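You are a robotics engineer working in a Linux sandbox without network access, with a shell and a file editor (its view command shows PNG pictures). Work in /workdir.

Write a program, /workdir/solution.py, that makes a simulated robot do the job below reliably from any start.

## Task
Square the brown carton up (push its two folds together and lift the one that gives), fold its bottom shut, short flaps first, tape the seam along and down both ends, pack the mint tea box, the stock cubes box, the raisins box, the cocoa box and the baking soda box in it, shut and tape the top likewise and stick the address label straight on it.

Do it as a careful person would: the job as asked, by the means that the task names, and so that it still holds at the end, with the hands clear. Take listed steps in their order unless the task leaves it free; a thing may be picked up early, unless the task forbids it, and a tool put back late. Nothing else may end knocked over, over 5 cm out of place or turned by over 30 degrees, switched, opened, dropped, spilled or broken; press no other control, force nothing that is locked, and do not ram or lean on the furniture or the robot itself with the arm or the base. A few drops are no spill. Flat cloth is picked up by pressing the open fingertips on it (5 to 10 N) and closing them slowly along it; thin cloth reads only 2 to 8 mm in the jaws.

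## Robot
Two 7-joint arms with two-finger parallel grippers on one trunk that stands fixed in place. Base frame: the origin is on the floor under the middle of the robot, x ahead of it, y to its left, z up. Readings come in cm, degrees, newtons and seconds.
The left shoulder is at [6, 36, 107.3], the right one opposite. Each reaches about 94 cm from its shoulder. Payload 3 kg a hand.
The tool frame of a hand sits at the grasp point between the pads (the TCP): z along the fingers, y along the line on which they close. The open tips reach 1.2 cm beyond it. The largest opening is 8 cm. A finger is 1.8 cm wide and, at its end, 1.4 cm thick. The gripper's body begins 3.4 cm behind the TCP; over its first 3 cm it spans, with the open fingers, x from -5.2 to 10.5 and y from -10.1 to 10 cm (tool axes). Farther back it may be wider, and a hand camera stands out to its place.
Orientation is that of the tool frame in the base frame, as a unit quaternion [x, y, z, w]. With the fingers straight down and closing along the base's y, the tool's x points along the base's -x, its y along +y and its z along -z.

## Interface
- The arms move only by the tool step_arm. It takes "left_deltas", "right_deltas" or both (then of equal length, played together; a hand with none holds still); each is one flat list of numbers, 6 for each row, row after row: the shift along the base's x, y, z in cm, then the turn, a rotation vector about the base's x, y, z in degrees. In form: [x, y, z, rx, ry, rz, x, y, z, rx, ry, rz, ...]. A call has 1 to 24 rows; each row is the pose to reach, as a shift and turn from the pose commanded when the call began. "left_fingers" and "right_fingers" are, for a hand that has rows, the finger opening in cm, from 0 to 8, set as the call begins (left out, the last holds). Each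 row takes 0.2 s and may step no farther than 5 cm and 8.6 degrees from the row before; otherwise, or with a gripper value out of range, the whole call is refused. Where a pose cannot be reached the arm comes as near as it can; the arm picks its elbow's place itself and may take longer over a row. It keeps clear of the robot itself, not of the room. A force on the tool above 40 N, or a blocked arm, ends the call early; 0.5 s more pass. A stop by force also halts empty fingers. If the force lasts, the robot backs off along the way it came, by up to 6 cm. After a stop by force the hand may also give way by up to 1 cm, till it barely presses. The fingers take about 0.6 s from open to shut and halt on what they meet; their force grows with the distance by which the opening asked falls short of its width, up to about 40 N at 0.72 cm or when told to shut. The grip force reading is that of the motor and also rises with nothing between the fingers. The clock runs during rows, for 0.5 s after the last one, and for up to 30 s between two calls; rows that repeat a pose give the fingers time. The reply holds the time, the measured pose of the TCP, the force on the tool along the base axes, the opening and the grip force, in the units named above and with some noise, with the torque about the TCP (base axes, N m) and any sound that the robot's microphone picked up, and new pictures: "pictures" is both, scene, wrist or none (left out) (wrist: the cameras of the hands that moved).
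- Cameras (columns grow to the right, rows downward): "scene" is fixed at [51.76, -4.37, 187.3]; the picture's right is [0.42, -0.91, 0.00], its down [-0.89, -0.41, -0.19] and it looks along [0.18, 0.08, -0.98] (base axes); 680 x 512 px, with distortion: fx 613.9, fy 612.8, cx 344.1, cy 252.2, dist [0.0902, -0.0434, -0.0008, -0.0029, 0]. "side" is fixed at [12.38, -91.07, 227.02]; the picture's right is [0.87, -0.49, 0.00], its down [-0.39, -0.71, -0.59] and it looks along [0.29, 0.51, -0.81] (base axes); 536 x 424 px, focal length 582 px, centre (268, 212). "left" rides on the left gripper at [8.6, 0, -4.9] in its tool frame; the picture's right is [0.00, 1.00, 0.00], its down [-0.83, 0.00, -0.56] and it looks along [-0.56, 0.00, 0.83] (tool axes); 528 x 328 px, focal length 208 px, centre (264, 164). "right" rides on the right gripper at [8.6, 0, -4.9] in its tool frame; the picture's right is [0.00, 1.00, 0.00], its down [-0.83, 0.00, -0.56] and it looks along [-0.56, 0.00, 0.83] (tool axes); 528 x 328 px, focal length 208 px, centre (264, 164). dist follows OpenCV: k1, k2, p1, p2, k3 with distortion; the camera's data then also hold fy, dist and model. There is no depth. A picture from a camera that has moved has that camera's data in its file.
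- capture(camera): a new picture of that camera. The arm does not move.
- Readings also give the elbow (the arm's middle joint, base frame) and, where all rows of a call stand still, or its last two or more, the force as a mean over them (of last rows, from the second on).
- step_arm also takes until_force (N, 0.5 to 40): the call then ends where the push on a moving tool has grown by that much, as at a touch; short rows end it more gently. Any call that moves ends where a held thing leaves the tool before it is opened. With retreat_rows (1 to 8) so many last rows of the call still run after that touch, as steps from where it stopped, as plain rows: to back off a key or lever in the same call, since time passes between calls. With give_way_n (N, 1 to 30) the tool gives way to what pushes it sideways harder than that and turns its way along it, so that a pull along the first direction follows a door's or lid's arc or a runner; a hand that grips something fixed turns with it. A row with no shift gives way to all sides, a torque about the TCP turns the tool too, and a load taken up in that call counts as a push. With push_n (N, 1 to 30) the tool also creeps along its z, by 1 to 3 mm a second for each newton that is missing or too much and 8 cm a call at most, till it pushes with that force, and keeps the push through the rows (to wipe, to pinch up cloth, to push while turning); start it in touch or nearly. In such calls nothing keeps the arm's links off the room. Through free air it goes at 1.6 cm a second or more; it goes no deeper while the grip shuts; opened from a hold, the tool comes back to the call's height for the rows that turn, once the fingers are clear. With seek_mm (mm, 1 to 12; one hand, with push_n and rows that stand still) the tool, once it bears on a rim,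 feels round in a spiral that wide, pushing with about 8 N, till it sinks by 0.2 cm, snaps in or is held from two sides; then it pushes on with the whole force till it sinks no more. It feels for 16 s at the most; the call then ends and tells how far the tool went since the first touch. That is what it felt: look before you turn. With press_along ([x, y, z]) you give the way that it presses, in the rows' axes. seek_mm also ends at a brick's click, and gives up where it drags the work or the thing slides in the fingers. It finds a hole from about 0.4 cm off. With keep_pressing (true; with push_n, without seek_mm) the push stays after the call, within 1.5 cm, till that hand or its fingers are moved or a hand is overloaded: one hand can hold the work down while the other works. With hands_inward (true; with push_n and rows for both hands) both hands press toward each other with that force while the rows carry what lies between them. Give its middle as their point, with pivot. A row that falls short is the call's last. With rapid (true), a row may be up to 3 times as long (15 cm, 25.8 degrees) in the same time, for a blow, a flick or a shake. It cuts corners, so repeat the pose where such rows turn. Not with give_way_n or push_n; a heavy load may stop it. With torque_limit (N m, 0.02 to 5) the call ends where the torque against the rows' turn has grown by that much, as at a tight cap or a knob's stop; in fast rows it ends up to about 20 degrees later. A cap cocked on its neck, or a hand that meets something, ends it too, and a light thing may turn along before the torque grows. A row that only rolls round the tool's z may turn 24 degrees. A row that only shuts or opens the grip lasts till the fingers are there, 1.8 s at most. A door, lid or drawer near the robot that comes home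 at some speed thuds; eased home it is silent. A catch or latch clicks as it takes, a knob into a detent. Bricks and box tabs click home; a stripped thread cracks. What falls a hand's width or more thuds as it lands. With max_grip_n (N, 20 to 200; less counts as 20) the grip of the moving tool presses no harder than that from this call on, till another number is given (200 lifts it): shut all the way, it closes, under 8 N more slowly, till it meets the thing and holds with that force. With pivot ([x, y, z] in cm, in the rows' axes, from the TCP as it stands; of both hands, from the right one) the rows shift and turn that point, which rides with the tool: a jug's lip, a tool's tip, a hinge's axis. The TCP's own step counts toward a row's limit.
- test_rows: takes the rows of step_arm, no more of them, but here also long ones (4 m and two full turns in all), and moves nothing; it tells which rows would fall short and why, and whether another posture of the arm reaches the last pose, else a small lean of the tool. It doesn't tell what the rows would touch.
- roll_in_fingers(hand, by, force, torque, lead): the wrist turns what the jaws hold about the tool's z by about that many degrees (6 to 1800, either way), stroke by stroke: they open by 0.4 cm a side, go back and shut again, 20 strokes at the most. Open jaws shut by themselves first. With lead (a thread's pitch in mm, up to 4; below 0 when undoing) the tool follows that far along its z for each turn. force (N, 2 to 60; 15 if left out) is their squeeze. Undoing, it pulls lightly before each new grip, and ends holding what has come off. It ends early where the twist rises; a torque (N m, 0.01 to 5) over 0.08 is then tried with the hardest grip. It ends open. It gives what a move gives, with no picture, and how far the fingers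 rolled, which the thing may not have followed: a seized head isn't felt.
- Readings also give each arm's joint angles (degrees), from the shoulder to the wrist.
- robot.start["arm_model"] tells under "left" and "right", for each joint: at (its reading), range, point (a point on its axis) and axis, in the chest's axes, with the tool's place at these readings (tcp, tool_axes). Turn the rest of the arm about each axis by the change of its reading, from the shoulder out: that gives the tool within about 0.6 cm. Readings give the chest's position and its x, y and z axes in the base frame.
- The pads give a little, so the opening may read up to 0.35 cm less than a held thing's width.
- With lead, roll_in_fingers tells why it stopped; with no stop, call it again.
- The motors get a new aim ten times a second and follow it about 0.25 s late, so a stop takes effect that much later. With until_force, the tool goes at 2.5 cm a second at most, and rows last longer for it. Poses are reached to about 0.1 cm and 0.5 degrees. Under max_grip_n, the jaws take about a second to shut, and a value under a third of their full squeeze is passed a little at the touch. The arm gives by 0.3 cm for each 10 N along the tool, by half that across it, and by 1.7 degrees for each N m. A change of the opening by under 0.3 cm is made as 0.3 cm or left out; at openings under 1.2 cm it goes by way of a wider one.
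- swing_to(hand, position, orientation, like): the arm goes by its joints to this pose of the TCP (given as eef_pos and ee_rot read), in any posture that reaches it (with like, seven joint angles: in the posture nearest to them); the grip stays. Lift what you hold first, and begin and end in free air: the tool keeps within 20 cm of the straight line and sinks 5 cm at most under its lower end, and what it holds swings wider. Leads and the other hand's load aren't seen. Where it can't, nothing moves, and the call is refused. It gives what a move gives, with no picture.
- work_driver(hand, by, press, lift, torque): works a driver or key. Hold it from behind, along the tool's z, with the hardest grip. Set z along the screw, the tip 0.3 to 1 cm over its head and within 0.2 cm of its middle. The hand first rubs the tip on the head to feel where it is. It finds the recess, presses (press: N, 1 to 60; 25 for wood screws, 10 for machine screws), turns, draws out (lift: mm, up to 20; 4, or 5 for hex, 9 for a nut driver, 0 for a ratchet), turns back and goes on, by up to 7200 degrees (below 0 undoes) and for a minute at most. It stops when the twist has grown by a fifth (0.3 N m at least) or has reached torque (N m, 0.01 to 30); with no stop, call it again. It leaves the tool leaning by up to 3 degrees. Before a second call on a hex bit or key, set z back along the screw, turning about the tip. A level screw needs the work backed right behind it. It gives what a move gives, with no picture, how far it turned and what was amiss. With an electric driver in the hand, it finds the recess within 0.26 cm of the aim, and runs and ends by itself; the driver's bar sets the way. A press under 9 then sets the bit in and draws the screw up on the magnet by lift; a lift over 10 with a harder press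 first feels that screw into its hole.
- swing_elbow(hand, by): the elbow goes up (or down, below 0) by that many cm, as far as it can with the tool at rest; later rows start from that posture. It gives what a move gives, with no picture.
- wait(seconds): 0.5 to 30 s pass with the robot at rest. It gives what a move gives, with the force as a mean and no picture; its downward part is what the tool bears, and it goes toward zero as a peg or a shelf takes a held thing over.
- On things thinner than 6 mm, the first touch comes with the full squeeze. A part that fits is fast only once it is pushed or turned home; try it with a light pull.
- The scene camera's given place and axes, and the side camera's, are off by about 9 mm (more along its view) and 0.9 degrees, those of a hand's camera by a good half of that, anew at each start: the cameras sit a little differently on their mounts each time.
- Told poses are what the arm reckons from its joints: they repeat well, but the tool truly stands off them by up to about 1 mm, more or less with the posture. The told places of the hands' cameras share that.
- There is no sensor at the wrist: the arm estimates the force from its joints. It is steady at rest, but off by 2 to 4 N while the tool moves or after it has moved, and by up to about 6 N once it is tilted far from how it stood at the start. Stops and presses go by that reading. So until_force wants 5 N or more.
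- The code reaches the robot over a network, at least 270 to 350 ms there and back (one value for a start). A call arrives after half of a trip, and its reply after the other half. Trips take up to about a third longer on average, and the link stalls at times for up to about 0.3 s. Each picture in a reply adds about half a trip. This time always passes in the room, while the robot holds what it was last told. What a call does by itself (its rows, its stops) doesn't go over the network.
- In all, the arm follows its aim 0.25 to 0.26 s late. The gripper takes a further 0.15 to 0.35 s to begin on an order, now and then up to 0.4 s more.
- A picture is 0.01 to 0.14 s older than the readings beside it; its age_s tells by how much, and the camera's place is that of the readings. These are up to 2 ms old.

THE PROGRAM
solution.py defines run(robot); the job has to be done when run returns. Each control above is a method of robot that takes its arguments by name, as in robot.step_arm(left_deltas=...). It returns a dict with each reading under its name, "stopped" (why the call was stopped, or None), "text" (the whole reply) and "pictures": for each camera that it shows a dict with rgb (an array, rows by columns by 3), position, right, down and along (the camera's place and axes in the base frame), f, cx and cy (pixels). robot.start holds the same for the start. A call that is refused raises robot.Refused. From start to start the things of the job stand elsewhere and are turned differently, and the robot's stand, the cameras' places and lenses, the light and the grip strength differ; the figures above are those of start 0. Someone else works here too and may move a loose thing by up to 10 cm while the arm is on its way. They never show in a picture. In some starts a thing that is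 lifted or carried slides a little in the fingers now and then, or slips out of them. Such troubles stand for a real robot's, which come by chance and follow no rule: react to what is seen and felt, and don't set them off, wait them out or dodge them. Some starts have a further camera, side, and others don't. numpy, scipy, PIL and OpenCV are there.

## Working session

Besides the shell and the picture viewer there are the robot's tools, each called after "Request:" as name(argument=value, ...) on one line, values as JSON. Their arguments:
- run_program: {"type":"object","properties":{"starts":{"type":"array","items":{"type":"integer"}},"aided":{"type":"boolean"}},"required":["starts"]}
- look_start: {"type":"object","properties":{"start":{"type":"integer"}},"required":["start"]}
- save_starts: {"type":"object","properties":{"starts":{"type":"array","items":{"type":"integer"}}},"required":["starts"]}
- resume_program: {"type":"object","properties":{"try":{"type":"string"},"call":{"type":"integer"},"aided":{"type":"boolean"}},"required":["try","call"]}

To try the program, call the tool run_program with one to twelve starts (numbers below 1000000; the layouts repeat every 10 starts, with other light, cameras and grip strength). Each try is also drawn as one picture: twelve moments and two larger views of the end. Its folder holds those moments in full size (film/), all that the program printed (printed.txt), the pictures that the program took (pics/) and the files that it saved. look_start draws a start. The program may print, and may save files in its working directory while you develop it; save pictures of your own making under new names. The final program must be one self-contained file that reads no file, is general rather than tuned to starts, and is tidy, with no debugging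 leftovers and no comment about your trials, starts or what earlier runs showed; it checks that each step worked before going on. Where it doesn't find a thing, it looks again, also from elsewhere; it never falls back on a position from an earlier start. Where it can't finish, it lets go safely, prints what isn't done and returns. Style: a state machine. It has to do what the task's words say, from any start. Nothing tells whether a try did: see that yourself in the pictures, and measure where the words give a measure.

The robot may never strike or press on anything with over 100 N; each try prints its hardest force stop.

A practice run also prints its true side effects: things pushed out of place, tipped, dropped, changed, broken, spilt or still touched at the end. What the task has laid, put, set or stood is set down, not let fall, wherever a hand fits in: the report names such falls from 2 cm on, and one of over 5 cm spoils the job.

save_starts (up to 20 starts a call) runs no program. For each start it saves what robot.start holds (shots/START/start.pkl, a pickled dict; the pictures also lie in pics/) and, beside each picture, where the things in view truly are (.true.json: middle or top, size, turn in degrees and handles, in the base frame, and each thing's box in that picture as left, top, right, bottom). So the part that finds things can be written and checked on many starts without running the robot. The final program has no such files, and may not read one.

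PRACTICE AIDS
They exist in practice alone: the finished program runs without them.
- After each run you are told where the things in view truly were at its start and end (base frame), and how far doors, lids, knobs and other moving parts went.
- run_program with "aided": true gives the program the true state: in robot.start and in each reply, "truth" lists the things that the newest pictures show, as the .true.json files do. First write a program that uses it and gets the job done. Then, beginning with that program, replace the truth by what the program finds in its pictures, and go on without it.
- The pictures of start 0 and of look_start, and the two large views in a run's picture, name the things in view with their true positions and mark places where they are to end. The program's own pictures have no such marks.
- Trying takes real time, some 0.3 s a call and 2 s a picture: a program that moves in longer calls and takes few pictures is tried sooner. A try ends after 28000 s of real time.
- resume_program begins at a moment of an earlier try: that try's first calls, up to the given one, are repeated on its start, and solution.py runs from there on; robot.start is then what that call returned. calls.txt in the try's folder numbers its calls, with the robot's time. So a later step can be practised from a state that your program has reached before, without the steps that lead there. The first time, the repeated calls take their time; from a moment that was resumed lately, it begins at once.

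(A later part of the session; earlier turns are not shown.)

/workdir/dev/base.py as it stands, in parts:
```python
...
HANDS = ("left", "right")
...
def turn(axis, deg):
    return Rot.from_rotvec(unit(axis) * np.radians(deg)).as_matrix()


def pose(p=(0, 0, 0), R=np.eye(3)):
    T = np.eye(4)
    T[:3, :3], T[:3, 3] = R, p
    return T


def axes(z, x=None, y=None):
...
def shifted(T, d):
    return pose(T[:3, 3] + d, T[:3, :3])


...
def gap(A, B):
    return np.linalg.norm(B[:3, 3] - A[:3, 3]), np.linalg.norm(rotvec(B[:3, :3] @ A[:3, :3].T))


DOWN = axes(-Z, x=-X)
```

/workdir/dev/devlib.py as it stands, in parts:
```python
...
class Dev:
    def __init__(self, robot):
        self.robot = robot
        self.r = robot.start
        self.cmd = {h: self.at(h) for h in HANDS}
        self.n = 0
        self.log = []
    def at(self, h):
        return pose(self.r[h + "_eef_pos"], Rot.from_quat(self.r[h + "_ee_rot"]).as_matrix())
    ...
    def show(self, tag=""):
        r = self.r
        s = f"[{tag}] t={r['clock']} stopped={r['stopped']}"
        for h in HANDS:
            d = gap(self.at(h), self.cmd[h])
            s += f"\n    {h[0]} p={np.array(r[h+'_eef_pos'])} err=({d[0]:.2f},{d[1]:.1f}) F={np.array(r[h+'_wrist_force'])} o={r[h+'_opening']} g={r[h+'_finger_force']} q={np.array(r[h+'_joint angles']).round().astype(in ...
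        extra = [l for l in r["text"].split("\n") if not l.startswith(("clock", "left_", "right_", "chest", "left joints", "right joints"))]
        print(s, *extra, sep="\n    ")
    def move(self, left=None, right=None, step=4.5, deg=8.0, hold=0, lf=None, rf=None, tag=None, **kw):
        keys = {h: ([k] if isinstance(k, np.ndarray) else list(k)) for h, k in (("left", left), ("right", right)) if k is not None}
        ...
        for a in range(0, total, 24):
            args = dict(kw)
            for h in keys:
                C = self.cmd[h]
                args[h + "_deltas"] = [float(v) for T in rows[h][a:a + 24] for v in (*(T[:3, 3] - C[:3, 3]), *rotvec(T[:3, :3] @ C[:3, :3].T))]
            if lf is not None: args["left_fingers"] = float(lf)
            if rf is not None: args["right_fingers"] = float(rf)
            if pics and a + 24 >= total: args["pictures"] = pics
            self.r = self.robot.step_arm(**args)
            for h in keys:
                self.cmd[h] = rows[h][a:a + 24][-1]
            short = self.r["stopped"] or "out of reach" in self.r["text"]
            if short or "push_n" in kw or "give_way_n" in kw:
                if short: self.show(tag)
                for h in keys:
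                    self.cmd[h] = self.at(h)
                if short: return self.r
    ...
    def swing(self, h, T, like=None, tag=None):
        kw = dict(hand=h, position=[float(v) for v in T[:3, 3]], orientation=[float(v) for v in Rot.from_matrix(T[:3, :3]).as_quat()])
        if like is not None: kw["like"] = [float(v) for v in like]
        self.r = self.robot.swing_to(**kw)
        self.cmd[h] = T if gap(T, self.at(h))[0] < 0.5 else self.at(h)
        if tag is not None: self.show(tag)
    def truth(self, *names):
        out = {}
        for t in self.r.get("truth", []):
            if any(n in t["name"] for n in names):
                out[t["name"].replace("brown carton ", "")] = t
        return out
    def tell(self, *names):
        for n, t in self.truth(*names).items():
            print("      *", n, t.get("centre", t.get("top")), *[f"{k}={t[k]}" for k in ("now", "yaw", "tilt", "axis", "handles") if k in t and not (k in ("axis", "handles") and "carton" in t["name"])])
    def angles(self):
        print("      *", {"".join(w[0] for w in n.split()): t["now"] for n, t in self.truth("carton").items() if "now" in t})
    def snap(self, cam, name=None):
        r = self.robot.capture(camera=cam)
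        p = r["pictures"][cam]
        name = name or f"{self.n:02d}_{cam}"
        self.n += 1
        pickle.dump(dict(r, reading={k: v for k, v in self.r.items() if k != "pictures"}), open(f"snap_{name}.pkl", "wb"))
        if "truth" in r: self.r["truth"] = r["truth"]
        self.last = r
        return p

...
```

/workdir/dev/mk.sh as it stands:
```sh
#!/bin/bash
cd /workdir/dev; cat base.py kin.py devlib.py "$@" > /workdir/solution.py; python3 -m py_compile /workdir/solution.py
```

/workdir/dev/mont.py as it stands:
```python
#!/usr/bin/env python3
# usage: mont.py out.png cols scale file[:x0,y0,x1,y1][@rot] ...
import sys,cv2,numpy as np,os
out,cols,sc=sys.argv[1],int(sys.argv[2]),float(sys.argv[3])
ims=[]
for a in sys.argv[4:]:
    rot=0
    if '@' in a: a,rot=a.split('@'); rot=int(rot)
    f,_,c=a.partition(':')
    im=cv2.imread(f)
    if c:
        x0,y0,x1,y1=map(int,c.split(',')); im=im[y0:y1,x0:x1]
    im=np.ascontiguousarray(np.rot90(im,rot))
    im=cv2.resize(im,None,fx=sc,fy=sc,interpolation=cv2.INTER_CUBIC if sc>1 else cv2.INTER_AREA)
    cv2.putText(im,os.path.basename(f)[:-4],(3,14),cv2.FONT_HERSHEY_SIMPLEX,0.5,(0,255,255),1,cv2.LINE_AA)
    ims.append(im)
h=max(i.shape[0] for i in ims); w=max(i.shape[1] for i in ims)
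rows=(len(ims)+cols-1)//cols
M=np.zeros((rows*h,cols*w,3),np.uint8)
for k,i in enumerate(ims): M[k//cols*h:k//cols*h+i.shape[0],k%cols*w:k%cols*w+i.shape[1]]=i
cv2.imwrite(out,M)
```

```bash
cd /workdir; head -62 runs/004_start1/printed.txt | cut -c1-200; P=runs/004_start1/pics; ls $P/*.png | xargs -n1 basename | tr '\n' ' '; dev/mont.py v/a.png 2 1.2 $(ls $P/*left.png | tail -1) $(ls $P/*right.png | tail -2) $(ls $P/*side.png | tail -1):0,0,528,328
```

```text
[over] t=3.1 stopped=None
    l p=[68.99 19.96 77.48] err=(0.05,0.3) F=[ 0.3  0.9 -0.6] o=0.0 g=18.8 q=[  8  43   6 102  -7  35  19]
    r p=[69.01 -2.99 77.39] err=(0.11,0.3) F=[-2.7 -0.9 -0.2] o=0.0 g=17.5 q=[24 52  4 84 -5 44 31]
[touch l] t=4.8 stopped=stopped in row 5 (left hand): the force on the tool changed by as much as was asked; the commanded pose now lies on the row's line, as far along as the tool got
    l p=[69.08 20.   76.26] err=(1.76,0.3) F=[-1.1  0.2  1.5] o=0.0 g=19.1 q=[  8  45   6 101  -8  34  19]
    r p=[69.   -2.98 77.44] err=(0.06,0.3) F=[-2.7 -1.2 -0.3] o=0.0 g=17.1 q=[24 52  4 84 -5 44 31]
    stopped in row 5 (left hand): the force on the tool changed by as much as was asked; the commanded pose now lies on the row's line, as far along as the tool got
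clock: 4.8
left_eef_pos: [69.08, 20.0, 76.26]
left_ee_rot: [-0.001, 1.0, 0.0, -0.002]
left_wrist_force: [-1.1, 0.2, 1.5]
left_moment: [-0.01, -0.16, 0.09]
left_opening: 0.0
left_finger_force: 19.1
left_joint angles: [8.3, 44.6, 6.1, 101.4, -7.5, 34.5, 19.0]
left_elbow: [33.61, 31.09, 124.1]
right_eef_pos: [69.0, -2.98, 77.44]
right_ee_rot: [0.001, 1.0, -0.001, -0.002]
right_wrist_force: [-2.7, -1.2, -0.3]
right_moment: [0.14, -0.18, 0.03]
right_opening: 0.0
right_finger_force: 17.1
right_joint angles: [23.9, 52.0, 4.5, 84.5, -5.2, 43.9, 30.6]
right_elbow: [33.1, -23.21, 120.28]
left joints allow a turn about the tool's z of: [260.0, -130.0]
chest position: [0.01, 0.01, 107.31]
chest axes: [[1.0, 0.0, 0.0], [0.0, 1.0, 0.0], [0.0, 0.0, 1.0]]
stopped in row 5 (left hand): the force on the tool changed by as much as was asked; the commanded pose now lies on the row's line, as far along as the tool got
[touch r] t=6.5 stopped=stopped in row 4 (right hand): the force on the tool changed by as much as was asked; the commanded pose now lies on the row's line, as far along as the tool got
    l p=[68.99 19.98 76.26] err=(0.09,0.0) F=[-1.7 -0.6  0.4] o=0.0 g=18.3 q=[  8  44   6 102  -8  34  19]
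    r p=[69.   -2.98 76.47] err=(1.97,0.2) F=[-0.7 -2.1 -0.1] o=0.0 g=17.2 q=[24 53  4 84 -5 43 31]
    stopped in row 4 (right hand): the force on the tool changed by as much as was asked; the commanded pose now lies on the row's line, as far along as the tool got
      * left wall [71.0, 19.0, 74.8] now=2.0
      * back wall [71.1, 0.5, 75.1] now=178.0
[drag] t=9.0 stopped=None
    l p=[62.05 22.98 76.22] err=(0.07,0.3) F=[2.7 0.1 1.5] o=0.0 g=18.1 q=[  6  36   6 119  -8  25  18]
    r p=[62.05  0.02 76.47] err=(0.11,0.2) F=[ 1.1 -2.8  2.8] o=0.0 g=17.7 q=[28 46  5 98 -6 36 36]
      * back wall [66.5, 2.5, 75.1] now=178.0
      * left wall [67.4, 21.0, 74.8] now=2.0
[beside] t=14.7 stopped=None
    l p=[66.92 31.01 75.32] err=(0.09,0.2) F=[0.4 1.5 0. ] o=3.99 g=0.0 q=[-14  43  18 110 -23  31 -70]
    r p=[ 67.07 -10.96  75.52] err=(0.19,0.6) F=[0.2 1.3 5.9] o=1.99 g=0.2 q=[  6  48  17  98 -22  36 -54]
[left at] t=17.4 stopped=None
    l p=[66.88 29.43 75.35] err=(0.12,0.2) F=[ 1.   0.4 -0.1] o=3.99 g=0.1 q=[-12  43  18 110 -23  31 -68]
    r p=[ 67.07 -10.97  75.52] err=(0.19,0.6) F=[0.5 1.6 6.2] o=1.99 g=0.0 q=[  6  48  17  98 -22  36 -54]
[right at] t=18.7 stopped=stopped in row 3 (right hand): the force on the tool changed by as much as was asked; the commanded pose now lies on the row's line, as far along as the tool got
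    l p=[66.88 29.47 75.35] err=(0.12,0.2) F=[ 0.5  0.5 -0.1] o=3.99 g=0.0 q=[-12  43  18 110 -23  31 -68]
    r p=[ 67.06 -10.79  75.49] err=(2.79,0.5) F=[ 0.  -0.3  4.7] o=1.99 g=0.0 q=[  6  48  17  98 -22  36 -54]
    stopped in row 3 (right hand): the force on the tool changed by as much as was asked; the commanded pose now lies on the row's line, as far along as the tool got
      * left wall [67.4, 20.8, 74.8] now=2.0
      * right wall [66.4, -1.2, 74.4] now=2.0
      * back wall [66.5, 2.3, 75.1] now=178.0
[arc 10] t=21.3 stopped=None
    l p=[66.89 29.45 75.34] err=(0.11,0.2) F=[0.6 0.5 0. ] o=3.99 g=0.0 q=[-12  43  18 110 -23  31 -68]
    r p=[ 67.01 -10.56  77.18] err=(0.15,0.4) F=[-1.1  0.8 -1.6] o=1.99 g=0.0 q=[  6  46  18  99 -22  38 -54]
      * left wall [67.4, 20.8, 74.8] now=2.0
      * right wall [66.4, -1.2, 74.4] now=2.0
      * back wall [66.5, 2.3, 75.1] now=178.0
      * {'lw': 2.0, 'rw': 2.0, 'lbf': 0.3, 'rtf': -0.0, 'ltf': 0.0, 'bw': 178.0, 'rbf': -0.0}
[arc 25] t=24.6 stopped=None
    l p=[66.89 29.45 75.34] err=(0.11,0.2) F=[ 0.7  0.7 -0.1] o=3.99 g=0.0 q=[-12  43  18 110 -23  31 -68]
    r p=[67.   -9.36 81.21] err=(0.13,0.4) F=[ 0.2 -0.6 -1.4] o=1.99 g=0.0 q=[  6  42  20  99 -20  42 -54]
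000_left.png 000_right.png 000_scene.png 000_side.png 006_scene.png 010_left.png 011_right.png 014_right.png 017_scene.png 019_scene.png 021_scene.png 023_scene.png 024_side.png 026_scene.png 028_scene.png 
```

View /workdir/v/a.png

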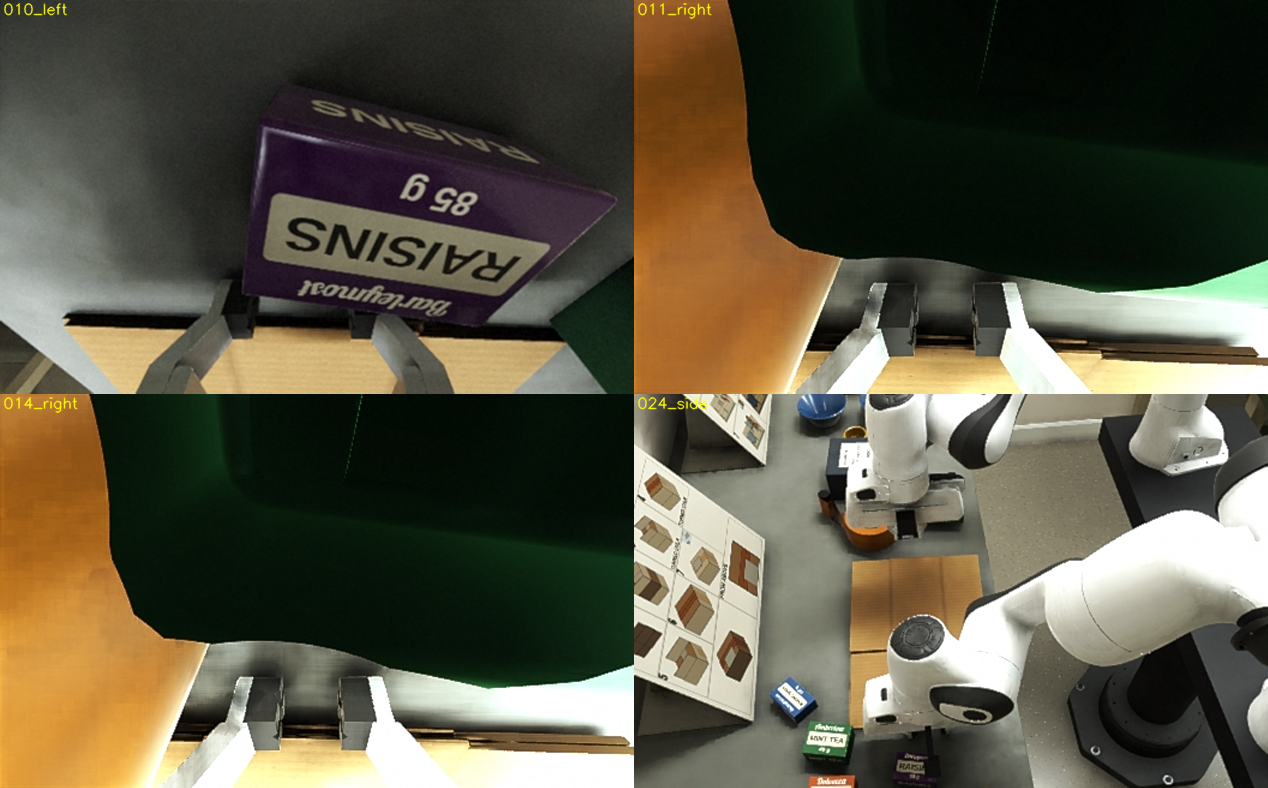

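```bash
cd /workdir/dev && python3 - <<'E'
s=open('devlib.py').read()
s=s.replace('''        for h in HANDS:
            d = gap(self.at(h), self.cmd[h])
            s += f"\\n    {h[0]} p={np.array(r[h+'_eef_pos'])} err=({d[0]:.2f},{d[1]:.1f}) F={np.array(r[h+'_wrist_force'])} o={r[h+'_opening']} g={r[h+'_finger_force']} q={np.array(r[h+'_joint angles']).round().astype(int)}"
''','''        for h in self.moved:
            d = gap(self.at(h), self.cmd[h])
            s += f" | {h[0]} p={np.array(r[h+'_eef_pos'])} e={d[0]:.2f},{d[1]:.1f} F={np.array(r[h+'_wrist_force'])} o={r[h+'_opening']}"
''')
s=s.replace('''s = f"[{tag}] t={r['clock']} stopped={r['stopped']}"''','''s = f"[{tag}] #{self.calls} t={r['clock']}"''')
s=s.replace('''        print(s, *extra, sep="\\n    ")''','''        print(s, *[e[:130] for e in extra], sep="\\n    ")''')
s=s.replace('''        self.log = []''','''        self.moved = HANDS
        self.calls = 0''')
s=s.replace('''            self.r = self.robot.step_arm(**args)''','''            self.r = self.robot.step_arm(**args); self.calls += 1; self.moved = list(keys)''')
s=s.replace('''        self.r = self.robot.swing_to(**kw)''','''        self.r = self.robot.swing_to(**kw); self.calls += 1; self.moved = [h]''')
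s=s.replace('''        r = self.robot.capture(camera=cam)''','''        r = self.robot.capture(camera=cam); self.calls += 1''')
open('devlib.py','w').write(s)
E
cat > e3.py <<'E'
TAB = 74.0
def run(robot):
    d = Dev(robot)
    # start 1: folds at y=26.5, -10.5, x=71
    RL, RR = axes(-Z, x=Y), turn(Z, -70) @ DOWN
    L, R = pose([69, 20, 77.5], DOWN), pose([69, -3, 77.5], DOWN)
    d.move(left=[shifted(L, Z*10), L], right=[shifted(R, Z*10), R], lf=0, rf=0, tag="over")
    d.move(left=shifted(L, -1.4*Z), right=shifted(R, -1.2*Z), step=0.5, hold=2, tag="press")
    s = np.array([-8, 2.5, 0])
    d.move(left=shifted(d.cmd["left"], s), right=shifted(d.cmd["right"], s), step=1, tag="drag"); d.snap("scene"); d.tell("wall")
    d.move(left=shifted(d.cmd["left"], Z*8), right=shifted(d.cmd["right"], Z*8))
    w = d.truth("left wall")["left wall"]
    x0, yl = w["pivot"][0], w["pivot"][1] + 15
    yr = yl - 37
    L = pose([x0, yl + 2.5, TAB + 1.35], RL); R = pose([x0, yr - 2.5, TAB + 1.35], RR)
    d.move(left=[shifted(L, Z*8), L], right=[shifted(R, Z*8), R], lf=4, rf=0, tag="beside")
    d.move(left=shifted(L, -Y*1.55), step=0.5, tag="left at")
    d.move(right=shifted(R, Y*3), step=0.25, until_force=6, tag="right at"); d.tell("wall")
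    R0 = d.cmd["right"]
    def arc(a):
        a0 = np.radians(2); a = np.radians(a)
        return shifted(R0, Y*(15*(np.cos(a0) - np.cos(a)) + 0.15) + Z*15*(np.sin(a) - np.sin(a0)))
    d.move(right=arc(2), hold=2, tag="preload")
    last = 2
    for a in (10, 25, 40, 55):
        d.move(right=[arc(b) for b in np.arange(last + 1, a + 1, 2.0)], hold=2, tag=f"arc {a}"); last = a
        d.angles()
    d.snap("side")
    d.move(right=[arc(b) for b in np.arange(last, 20, -3.0)], hold=2, tag=f"back"); d.angles()
    d.move(right=shifted(d.cmd["right"], -Y*3), hold=10, tag="off"); d.snap("scene"); d.tell("wall")
E
./mk.sh e3.py
```

```text
(no output)
```

Request:
run_program(starts=[1], aided=true)

```text
start 1: the program ran to its end; ended at 38 s after 17 calls; force stops 1, the hardest at 43 N; side effects: none; picture: runs/005_start1/film.png
truly, at the start (base frame, cm): brown carton middle [71.0, 15.5, 74.2], turned -90.0 degrees; mint tea box middle [83.2, 30.3, 76.0], turned 168.0 degrees; brown carton inside top [66.5, 15.5, 81.8], turned -90.0 degrees; stock cubes box middle [59.7, 45.1, 75.3], turned 111.0 degrees; raisins box middle [69.4, 36.4, 75.6], turned 167.0 degrees; cocoa box middle [82.6, 39.1, 76.0], turned 175.0 degrees; baking soda box middle [89.3, 21.3, 75.5], turned -49.0 degrees; address label middle [74.1, -33.5, 81.5], turned -95.0 degrees; brown carton back bottom flap middle [62.1, 0.5, 75.1], turned to 0.0 degrees (shut 90.0, open 0.0); green tape gun middle [70.5, -17.2, 76.9], turned -7.0 degrees; brown carton left bottom flap middle [62.5, 19.0, 74.8], turned to 0.0 degrees (shut 90.0, open 0.0); brown carton back wall middle [71.0, 0.5, 75.1], turned to 178.0 degrees (shut 90.0, open 0.0); brown carton front bottom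 flap middle [62.1, 15.5, 74.2], turned to 0.0 degrees (shut 90.0, open 0.0); brown carton left wall middle [71.0, 19.0, 74.8], turned to 2.0 degrees (shut 90.0, open 0.0); label feeder middle [76.7, -33.7, 77.7], turned -95.0 degrees; brown carton back top flap middle [79.9, 0.5, 75.1], turned to 0.0 degrees (shut 90.0, open 0.0)
truly, at the end (base frame, cm): brown carton middle [63.2, 19.8, 74.2], turned -89.0 degrees; mint tea box middle [83.2, 30.3, 76.0], turned 168.0 degrees; brown carton inside top [58.7, 19.8, 81.8], turned -89.0 degrees; stock cubes box middle [59.7, 45.1, 75.3], turned 111.0 degrees; raisins box middle [69.4, 36.4, 75.6], turned 167.0 degrees; cocoa box middle [82.6, 39.1, 76.0], turned 175.0 degrees; baking soda box middle [89.3, 21.3, 75.5], turned -49.0 degrees; address label middle [74.1, -33.5, 81.5], turned -95.0 degrees; brown carton left wall middle [63.2, 23.3, 74.8], turned to 2.0 degrees (shut 90.0, open 0.0); brown carton left top flap middle [71.7, 23.4, 74.8], turned to 0.1 degrees (shut 90.0, open 0.0); brown carton left bottom flap middle [54.7, 23.2, 74.8], turned to 0.1 degrees (shut 90.0, open 0.0); green tape gun middle [70.5, -17.2, 76.9], turned -7.0 degrees; brown carton front top flap middle [72.1, 19.9, 74.2], turned to -0.1 degrees (shut 90.0, open 0.0); brown carton front bottom flap middle [54.3, 19.7, 74.2], turned to 0.1 degrees (shut 90.0, open 0.0); brown carton back wall middle [63.4, 4.8, 75.1], turned to 178.0 degrees (shut 90.0, open 0.0); brown carton back bottom flap middle [54.5, 4.7, 75.1], turned to 0.2 degrees (shut 90.0, open 0.0)
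truly, parts that move: brown carton back bottom flap turns from 90 (shut) to 0 (open) degrees: 0 at the start, 0 to 0.2 on the way, 0.2 at the end; brown carton left bottom flap turns from 90 (shut) to 0 (open) degrees: 0 at the start, 0 to 0.1 on the way, 0.1 at the end; brown carton back wall turns from 90 (shut) to 0 (open) degrees: 178 at the start, 177.9 to 178 on the way, 178 at the end; brown carton front bottom flap turns from 90 (shut) to 0 (open) degrees: 0 at the start, 0 to 0.1 on the way, 0.1 at the end; brown carton left wall turns from 90 (shut) to 0 (open) degrees: 2 at the start, 2 to 2.1 on the way, 2 at the end; brown carton back top flap turns from 90 (shut) to 0 (open) degrees: 0 at the start, 0 to 0 on the way, 0 at the end; brown carton left top flap turns from 90 (shut) to 0 (open) degrees: 0 at the start, 0 to 0.1 on the way, 0.1 at the end; brown carton front top flap turns from 90 (shut) to 0 (open) degrees: 0 at the start, -0.1 to 0 on the way, -0.1 at the end
[over] #1 t=3.1 | l p=[68.99 19.96 77.48] e=0.05,0.3 F=[ 0.3  0.9 -0.6] o=0.0 | r p=[69.01 -2.99 77.39] e=0.11,0.3 F=[-2.7 -0.9 -0.2] o=0.0
[press] #2 t=4.9 | l p=[69.01 20.01 76.24] e=0.14,0.3 F=[-0.2  0.5  2.9] o=0.0 | r p=[69.07 -2.94 76.45] e=0.18,0.2 F=[-1.4 -1.8  3.1] o=0.0
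[drag] #3 t=7.6 | l p=[60.99 22.45 76.24] e=0.15,0.2 F=[ 2.1 -2.2  3.5] o=0.0 | r p=[61.05 -0.52 76.45] e=0.16,0.3 F=[ 2.8 -2.4  4.1] o=0.0
      * left wall [63.2, 21.4, 74.8] now=2.0
      * back wall [63.4, 2.9, 75.1] now=178.0
[beside] #6 t=13.9 | l p=[63.22 31.5  75.32] e=0.04,0.0 F=[2.6 1.7 0.8] o=3.99 | r p=[ 63.24 -10.48  75.37] e=0.05,0.2 F=[ 0.2 -0.9  0.3] o=0.0
[left at] #7 t=15.5 | l p=[63.19 29.94 75.34] e=0.02,0.0 F=[1.3 0.8 1.8] o=3.99
[right at] #8 t=18.1 | r p=[63.22 -9.01 75.37] e=1.51,0.2 F=[-0.1 -2.3 -0.6] o=0.0
    stopped in row 8 (right hand): the force on the tool changed by as much as was asked; the commanded pose now lies on the row's lin
      * left wall [63.1, 21.7, 74.8] now=2.0
      * back wall [63.3, 3.2, 75.1] now=178.0
[preload] #9 t=19.5 | r p=[63.19 -8.96 75.37] e=0.10,0.0 F=[ 0.2 -3.5 -0.3] o=0.0
[arc 10] #10 t=21.5 | r p=[63.24 -8.8  77.21] e=0.12,0.1 F=[-1.4 -3.9 -2.1] o=0.0
      * {'lw': 2.0, 'ltf': 0.0, 'lbf': 0.0, 'bw': 178.0, 'ftf': 0.0, 'fbf': 0.1, 'bbf': 0.0}
[arc 25] #11 t=24.3 | r p=[63.37 -7.93 81.25] e=0.49,0.4 F=[  1.1 -10.    1.1] o=0.0
      * {'lw': 2.0, 'ltf': 0.0, 'lbf': 0.0, 'bw': 178.0, 'ftf': 0.0, 'fbf': 0.1, 'bbf': 0.0}
[arc 40] #12 t=27.2 | r p=[63.55 -6.42 84.73] e=1.14,0.9 F=[  0.1 -24.2   3.4] o=0.0
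      * {'lw': 2.1, 'ltf': 0.0, 'lbf': 0.0, 'bw': 177.9, 'ftf': 0.0, 'fbf': 0.1, 'bbf': 0.0, 'btf': 0.0}
[arc 55] #13 t=29.6 | r p=[63.9  -5.04 87.32] e=2.66,2.1 F=[-1.2 -4.9  0.7] o=0.84
    stops so far: 1, the hardest at 43 N
    stopped in row 9 (right hand): the force on the tool passed its limit at 43 N (the readings are from after the stop); the commande
      * {'lw': 2.1, 'ltf': 0.0, 'lbf': 0.0, 'bw': 177.9, 'ftf': 0.0, 'fbf': 0.1, 'bbf': 0.0, 'btf': 0.0}
[back] #15 t=34.7 | r p=[63.18 -7.6  80.37] e=0.21,0.5 F=[-0.6  1.6  1. ] o=0.0
    stops so far: 1, the hardest at 43 N
      * {'lw': 2.0, 'ltf': 0.1, 'lbf': 0.1, 'bw': 178.0, 'ftf': -0.1, 'fbf': 0.1, 'bbf': 0.2}
[off] #16 t=37.7 | r p=[ 63.15 -10.53  80.4 ] e=0.26,0.5 F=[-1.2 -0.3 -1.1] o=0.0
    stops so far: 1, the hardest at 43 N
      * left wall [63.2, 23.3, 74.8] now=2.0
      * back wall [63.4, 4.8, 75.1] now=178.0
```

```bash
cd /workdir; P=runs/005_start1; ls $P/pics/*.png $P/film/* | xargs -n1 basename | tr '\n' ' '; dev/mont.py v/a.png 2 1.3 $(ls $P/pics/*side.png | tail -1) $(ls $P/film/* | sed -n 9p)
```

```text
00_0s.png 01_8s.png 02_8s.png 03_8s.png 04_14s.png 05_19s.png 06_19s.png 07_27s.png 08_35s.png 09_38s.png 10_38s.png 11_38s.png 000_left.png 000_right.png 000_scene.png 000_side.png 005_scene.png 018_side.png 022_scene.png 
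```

View /workdir/v/a.png

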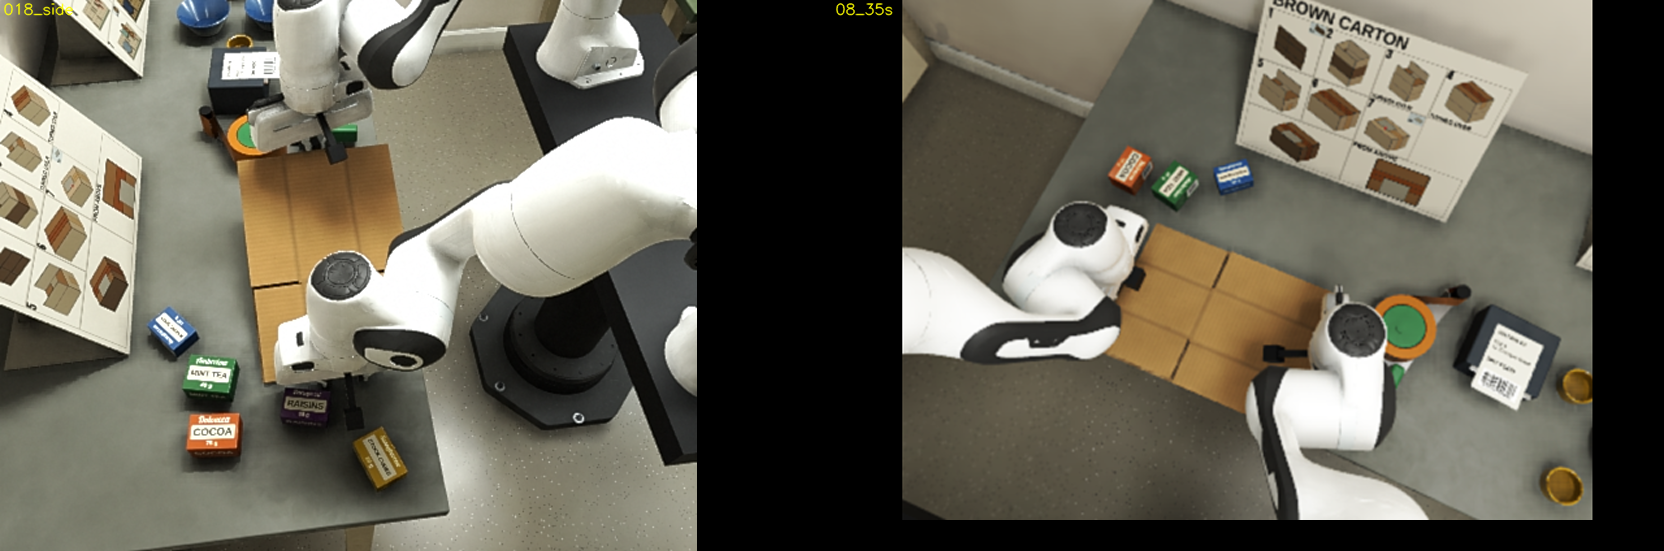

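```bash
cd /workdir/dev && cat > e4.py <<'E'
TAB = 74.0
def run(robot):
    d = Dev(robot)
    R0 = d.cmd["right"]
    for i in range(1, 9):
        d.move(right=shifted(R0, Y*0.25*i), left=d.cmd["left"], hold=2, tag=f"push {i}"); d.tell("wall")
        if d.r["stopped"]: break
    d.snap("left"); d.snap("side")
E
./mk.sh e4.py
```

```text
(no output)
```

Request:
resume_program(try="runs/005_start1", call=9, aided=true)

```text
start 1: the program ran to its end; ended at 32 s after 10 calls; force stops 0; side effects: lp carton is still touched; lp carton right is still touched; lp carton back is still touched; lp carton left is still touched; picture: runs/006_start1/film.png
truly, at the start (base frame, cm): brown carton middle [71.0, 15.5, 74.2], turned -90.0 degrees; mint tea box middle [83.2, 30.3, 76.0], turned 168.0 degrees; brown carton inside top [66.5, 15.5, 81.8], turned -90.0 degrees; stock cubes box middle [59.7, 45.1, 75.3], turned 111.0 degrees; raisins box middle [69.4, 36.4, 75.6], turned 167.0 degrees; cocoa box middle [82.6, 39.1, 76.0], turned 175.0 degrees; baking soda box middle [89.3, 21.3, 75.5], turned -49.0 degrees; address label middle [74.1, -33.5, 81.5], turned -95.0 degrees; brown carton back bottom flap middle [62.1, 0.5, 75.1], turned to 0.0 degrees (shut 90.0, open 0.0); green tape gun middle [70.5, -17.2, 76.9], turned -7.0 degrees; brown carton left bottom flap middle [62.5, 19.0, 74.8], turned to 0.0 degrees (shut 90.0, open 0.0); brown carton back wall middle [71.0, 0.5, 75.1], turned to 178.0 degrees (shut 90.0, open 0.0); brown carton front bottom flap middle [62.1, 15.5, 74.2], turned to 0.0 degrees (shut 90.0, open 0.0); brown carton left wall middle [71.0, 19.0, 74.8], turned to 2.0 degrees (shut 90.0, open 0.0); label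 feeder middle [76.7, -33.7, 77.7], turned -95.0 degrees; brown carton back top flap middle [79.9, 0.5, 75.1], turned to 0.0 degrees (shut 90.0, open 0.0)
truly, at the end (base frame, cm): brown carton middle [63.3, 19.2, 74.2], turned -89.0 degrees; mint tea box middle [83.2, 30.3, 76.0], turned 168.0 degrees; brown carton inside top [58.8, 19.1, 81.9], turned -89.0 degrees; stock cubes box middle [59.7, 45.1, 75.3], turned 111.0 degrees; raisins box middle [69.4, 36.4, 75.6], turned 167.0 degrees; cocoa box middle [82.6, 39.1, 76.0], turned 175.0 degrees; baking soda box middle [89.3, 21.3, 75.5], turned -49.0 degrees; address label middle [74.1, -33.5, 81.5], turned -95.0 degrees; brown carton left wall middle [63.2, 22.7, 74.8], turned to 2.0 degrees (shut 90.0, open 0.0); brown carton left top flap middle [71.7, 22.8, 74.8], turned to 0.0 degrees (shut 90.0, open 0.0); brown carton left bottom flap middle [54.7, 22.6, 74.8], turned to 0.0 degrees (shut 90.0, open 0.0); brown carton back wall middle [63.5, 4.2, 75.1], turned to 178.0 degrees (shut 90.0, open 0.0); green tape gun middle [70.5, -17.2, 76.9], turned -7.0 degrees; brown carton front top flap middle [72.2, 19.3, 74.2], turned to 0.0 degrees (shut 90.0, open 0.0); brown carton back bottom flap middle [54.7, 4.1, 75.1], turned to 0.0 degrees (shut 90.0, open 0.0); brown carton front bottom flap middle [54.4, 19.0, 74.2], turned to 0.1 degrees (shut 90.0, open 0.0)
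truly, parts that move: brown carton back bottom flap turns from 90 (shut) to 0 (open) degrees: 0 at the start, 0 to 0 on the way, 0 at the end; brown carton left bottom flap turns from 90 (shut) to 0 (open) degrees: 0 at the start, 0 to 0 on the way, 0 at the end; brown carton back wall turns from 90 (shut) to 0 (open) degrees: 178 at the start, 178 to 178 on the way, 178 at the end; brown carton front bottom flap turns from 90 (shut) to 0 (open) degrees: 0 at the start, 0 to 0.1 on the way, 0.1 at the end; brown carton left wall turns from 90 (shut) to 0 (open) degrees: 2 at the start, 2 to 2 on the way, 2 at the end; brown carton back top flap turns from 90 (shut) to 0 (open) degrees: 0 at the start, 0 to 0 on the way, 0 at the end; brown carton left top flap turns from 90 (shut) to 0 (open) degrees: 0 at the start, 0 to 0 on the way, 0 at the end; brown carton front top flap turns from 90 (shut) to 0 (open) degrees: 0 at the start, 0 to 0 on the way, 0 at the end
[push 1] #1 t=20.9 | l p=[63.23 30.33 75.36] e=0.16,0.1 F=[0.6 5.  0.9] o=3.99 | r p=[63.22 -8.81 75.37] e=0.10,0.2 F=[-0.3 -6.3 -0.5] o=0.0
      * left wall [63.2, 21.9, 74.8] now=2.0
      * back wall [63.4, 3.4, 75.1] now=178.0
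[push 2] #2 t=22.3 | l p=[63.22 30.45 75.35] e=0.28,0.2 F=[0.6 7.2 0.9] o=3.99 | r p=[63.28 -8.66 75.39] e=0.21,0.2 F=[-1.  -8.1 -0.2] o=0.0
      * left wall [63.2, 22.0, 74.8] now=2.0
      * back wall [63.4, 3.5, 75.1] now=178.0
[push 3] #3 t=23.8 | l p=[63.23 30.56 75.35] e=0.39,0.3 F=[0.7 9.3 0.9] o=3.99 | r p=[63.28 -8.54 75.38] e=0.34,0.4 F=[ -0.1 -10.8   0.2] o=0.0
      * left wall [63.2, 22.2, 74.8] now=2.0
      * back wall [63.4, 3.7, 75.1] now=178.0
[push 4] #4 t=25.2 | l p=[63.22 30.63 75.36] e=0.46,0.5 F=[ 0.7 11.4  0.6] o=3.99 | r p=[63.37 -8.43 75.39] e=0.50,0.4 F=[  0.6 -12.5  -0.4] o=0.0
      * left wall [63.2, 22.2, 74.8] now=2.0
      * back wall [63.5, 3.7, 75.1] now=178.0
[push 5] #5 t=26.6 | l p=[63.24 30.75 75.37] e=0.58,0.5 F=[ 0.8 13.8  0.7] o=3.99 | r p=[63.37 -8.28 75.39] e=0.59,0.6 F=[  0.6 -15.3  -0.3] o=0.0
      * left wall [63.2, 22.4, 74.8] now=2.0
      * back wall [63.5, 3.9, 75.1] now=178.0
[push 6] #6 t=28.0 | l p=[63.24 30.85 75.39] e=0.68,0.5 F=[ 0.8 15.8  1.2] o=3.99 | r p=[63.38 -8.19 75.39] e=0.75,0.8 F=[  1.1 -17.9   0.7] o=0.0
      * left wall [63.2, 22.5, 74.8] now=2.0
      * back wall [63.5, 4.0, 75.1] now=178.0
[push 7] #7 t=29.4 | l p=[63.25 30.95 75.39] e=0.78,0.7 F=[ 1.  17.2  1.6] o=3.99 | r p=[63.42 -8.06 75.35] e=0.88,0.8 F=[  0.5 -19.8   0.9] o=0.0
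      * left wall [63.2, 22.6, 74.8] now=2.0
      * back wall [63.5, 4.1, 75.1] now=178.0
[push 8] #8 t=30.8 | l p=[63.26 31.07 75.39] e=0.90,0.7 F=[ 0.9 19.8  1.9] o=3.99 | r p=[63.45 -7.92 75.39] e=0.99,0.9 F=[  0.3 -22.9   2.1] o=0.0
      * left wall [63.2, 22.7, 74.8] now=2.0
      * back wall [63.5, 4.2, 75.1] now=178.0
```

```bash
cd /workdir/dev && cat > e4.py <<'E'
TAB = 74.0
def run(robot):
    d = Dev(robot)
    R0 = d.cmd["right"]; L0 = d.cmd["left"]
    d.move(right=shifted(R0, Y*1.5), left=L0, hold=2, step=0.5, tag=f"push"); d.angles()
    for dz in (0.3, 0.7, 1.2, 2, 3, 4.5):
        d.move(left=shifted(L0, Z*dz - Y*dz*dz/74), hold=2, step=0.5, tag=f"lift {dz}"); d.tell("left wall")
        if d.r["stopped"]: break
    d.snap("side")
E
./mk.sh e4.py
```

```text
(no output)
```

Request:
resume_program(try="runs/005_start1", call=9, aided=true)

```text
start 1: the program ran to its end; ended at 32 s after 8 calls; force stops 0; side effects: lp carton is still touched; lp carton right is still touched; lp carton back is still touched; picture: runs/007_start1/film.png
truly, at the start (base frame, cm): brown carton middle [71.0, 15.5, 74.2], turned -90.0 degrees; mint tea box middle [83.2, 30.3, 76.0], turned 168.0 degrees; brown carton inside top [66.5, 15.5, 81.8], turned -90.0 degrees; stock cubes box middle [59.7, 45.1, 75.3], turned 111.0 degrees; raisins box middle [69.4, 36.4, 75.6], turned 167.0 degrees; cocoa box middle [82.6, 39.1, 76.0], turned 175.0 degrees; baking soda box middle [89.3, 21.3, 75.5], turned -49.0 degrees; address label middle [74.1, -33.5, 81.5], turned -95.0 degrees; brown carton back bottom flap middle [62.1, 0.5, 75.1], turned to 0.0 degrees (shut 90.0, open 0.0); green tape gun middle [70.5, -17.2, 76.9], turned -7.0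 degrees; brown carton left bottom flap middle [62.5, 19.0, 74.8], turned to 0.0 degrees (shut 90.0, open 0.0); brown carton back wall middle [71.0, 0.5, 75.1], turned to 178.0 degrees (shut 90.0, open 0.0); brown carton front bottom flap middle [62.1, 15.5, 74.2], turned to 0.0 degrees (shut 90.0, open 0.0); brown carton left wall middle [71.0, 19.0, 74.8], turned to 2.0 degrees (shut 90.0, open 0.0); label feeder middle [76.7, -33.7, 77.7], turned -95.0 degrees; brown carton back top flap middle [79.9, 0.5, 75.1], turned to 0.0 degrees (shut 90.0, open 0.0)
truly, at the end (base frame, cm): brown carton middle [63.2, 18.9, 76.4], turned -89.0 degrees; mint tea box middle [83.2, 30.3, 76.0], turned 168.0 degrees; brown carton inside top [58.8, 17.2, 83.9], turned -89.0 degrees; stock cubes box middle [59.7, 45.1, 75.3], turned 111.0 degrees; raisins box middle [69.4, 36.4, 75.6], turned 167.0 degrees; cocoa box middle [82.6, 39.1, 76.0], turned 175.0 degrees; baking soda box middle [89.3, 21.3, 75.5], turned -49.0 degrees; address label middle [74.1, -33.5, 81.5], turned -95.0 degrees; brown carton left wall middle [63.2, 22.1, 79.3], turned to 13.3 degrees (shut 90.0, open 0.0); brown carton left top flap middle [71.7, 22.2, 79.3], turned to 0.0 degrees (shut 90.0, open 0.0); brown carton back wall middle [63.4, 3.8, 77.2], turned to 166.7 degrees (shut 90.0, open 0.0); brown carton left bottom flap middle [54.7, 22.0, 79.3], turned to 0.0 degrees (shut 90.0, open 0.0); green tape gun middle [70.5, -17.2, 76.9], turned -7.0 degrees; brown carton back bottom flap middle [54.6, 3.7, 77.2], turned to 0.0 degrees (shut 90.0, open 0.0); brown carton front top flap middle [72.1, 19.0, 76.4], turned to 0.0 degrees (shut 90.0, open 0.0); brown carton front bottom flap middle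 [54.4, 18.7, 76.4], turned to 0.1 degrees (shut 90.0, open 0.0)
truly, parts that move: brown carton back bottom flap turns from 90 (shut) to 0 (open) degrees: 0 at the start, 0 to 0 on the way, 0 at the end; brown carton left bottom flap turns from 90 (shut) to 0 (open) degrees: 0 at the start, 0 to 0 on the way, 0 at the end; brown carton back wall turns from 90 (shut) to 0 (open) degrees: 178 at the start, 166.7 to 178 on the way, 166.7 at the end; brown carton front bottom flap turns from 90 (shut) to 0 (open) degrees: 0 at the start, 0 to 0.1 on the way, 0.1 at the end; brown carton left wall turns from 90 (shut) to 0 (open) degrees: 2 at the start, 2 to 13.3 on the way, 13.3 at the end; brown carton back top flap turns from 90 (shut) to 0 (open) degrees: 0 at the start, 0 to 0 on the way, 0 at the end; brown carton left top flap turns from 90 (shut) to 0 (open) degrees: 0 at the start, 0 to 0 on the way, 0 at the end; brown carton front top flap turns from 90 (shut) to 0 (open) degrees: 0 at the start, 0 to 0 on the way, 0 at the end
[push] #1 t=21.3 | l p=[63.25 30.87 75.37] e=0.70,0.6 F=[ 0.4 14.7  2.1] o=3.99 | r p=[63.39 -8.16 75.38] e=0.72,0.8 F=[ -1.1 -17.1   0.9] o=0.0
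      * {'lw': 2.0, 'ltf': 0.0, 'lbf': 0.0, 'bw': 178.0, 'ftf': 0.0, 'bbf': 0.0, 'fbf': 0.1}
[lift 0.3] #2 t=22.8 | l p=[63.26 30.87 75.62] e=0.70,0.5 F=[ 1.5 15.9  0.6] o=3.99
      * left wall [63.2, 22.5, 75.0] now=2.2
[lift 0.7] #3 t=24.2 | l p=[63.27 30.85 75.96] e=0.70,0.5 F=[ 1.1 16.3  0.3] o=3.99
      * left wall [63.2, 22.5, 75.4] now=3.1
[lift 1.2] #4 t=25.9 | l p=[63.27 30.88 76.5 ] e=0.73,0.6 F=[ 1.1 17.8 -0.5] o=3.99
      * left wall [63.2, 22.5, 75.9] now=4.5
[lift 2] #5 t=27.6 | l p=[63.29 30.8  77.39] e=0.69,0.4 F=[ 0.6 17.3  0.7] o=3.99
      * left wall [63.2, 22.4, 76.8] now=6.7
[lift 3] #6 t=29.4 | l p=[63.21 30.68 78.32] e=0.63,0.5 F=[ 1.2 15.9  0.9] o=4.01
      * left wall [63.2, 22.3, 77.7] now=9.2
[lift 4.5] #7 t=31.4 | l p=[63.25 30.52 79.9 ] e=0.63,0.4 F=[ 0.9 15.   2.4] o=3.99
      * left wall [63.2, 22.1, 79.3] now=13.3
```

```bash
cd /workdir/dev && cat > e4.py <<'E'
TAB = 74.0
def run(robot):
    d = Dev(robot)
    R0 = d.cmd["right"]; L0 = d.cmd["left"]
    def folds(a, b):
        a, b = np.radians(a), np.radians(b)
        return 22*np.array([0, np.cos(a), np.sin(a)]), 15*np.array([0, -np.cos(b), np.sin(b)])
    A0, C0 = folds(11.3, 2)
    def go(path, tag, pre=0.25):
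        d.move(left=[shifted(L0, folds(*p)[0] - A0 - Y*pre) for p in path], right=[shifted(R0, folds(*p)[1] - C0 + Y*pre) for p in path], hold=3, step=1.0, tag=tag)
        d.tell("left wall", "back wall")
    go([(11.3, 2)], "relax")
    go([(a, 2) for a in (14, 17, 20)], "22")
    go([(20 - a, 2 + a) for a in range(2, 21, 2)], "switch")
    for b in (30, 40, 50, 60):
        go([(0, b - 5), (0, b)], f"{b}", pre=0.1)
    d.snap("side")
    for b in (50, 40, 30, 20, 10):
        go([(0, b + 5), (0, b)], f"{b}", pre=0.0)
    d.move(right=shifted(d.cmd["right"], -Y*2), hold=20, tag="off"); d.tell("left wall")
    d.snap("side")
E
./mk.sh e4.py
```

```text
(no output)
```

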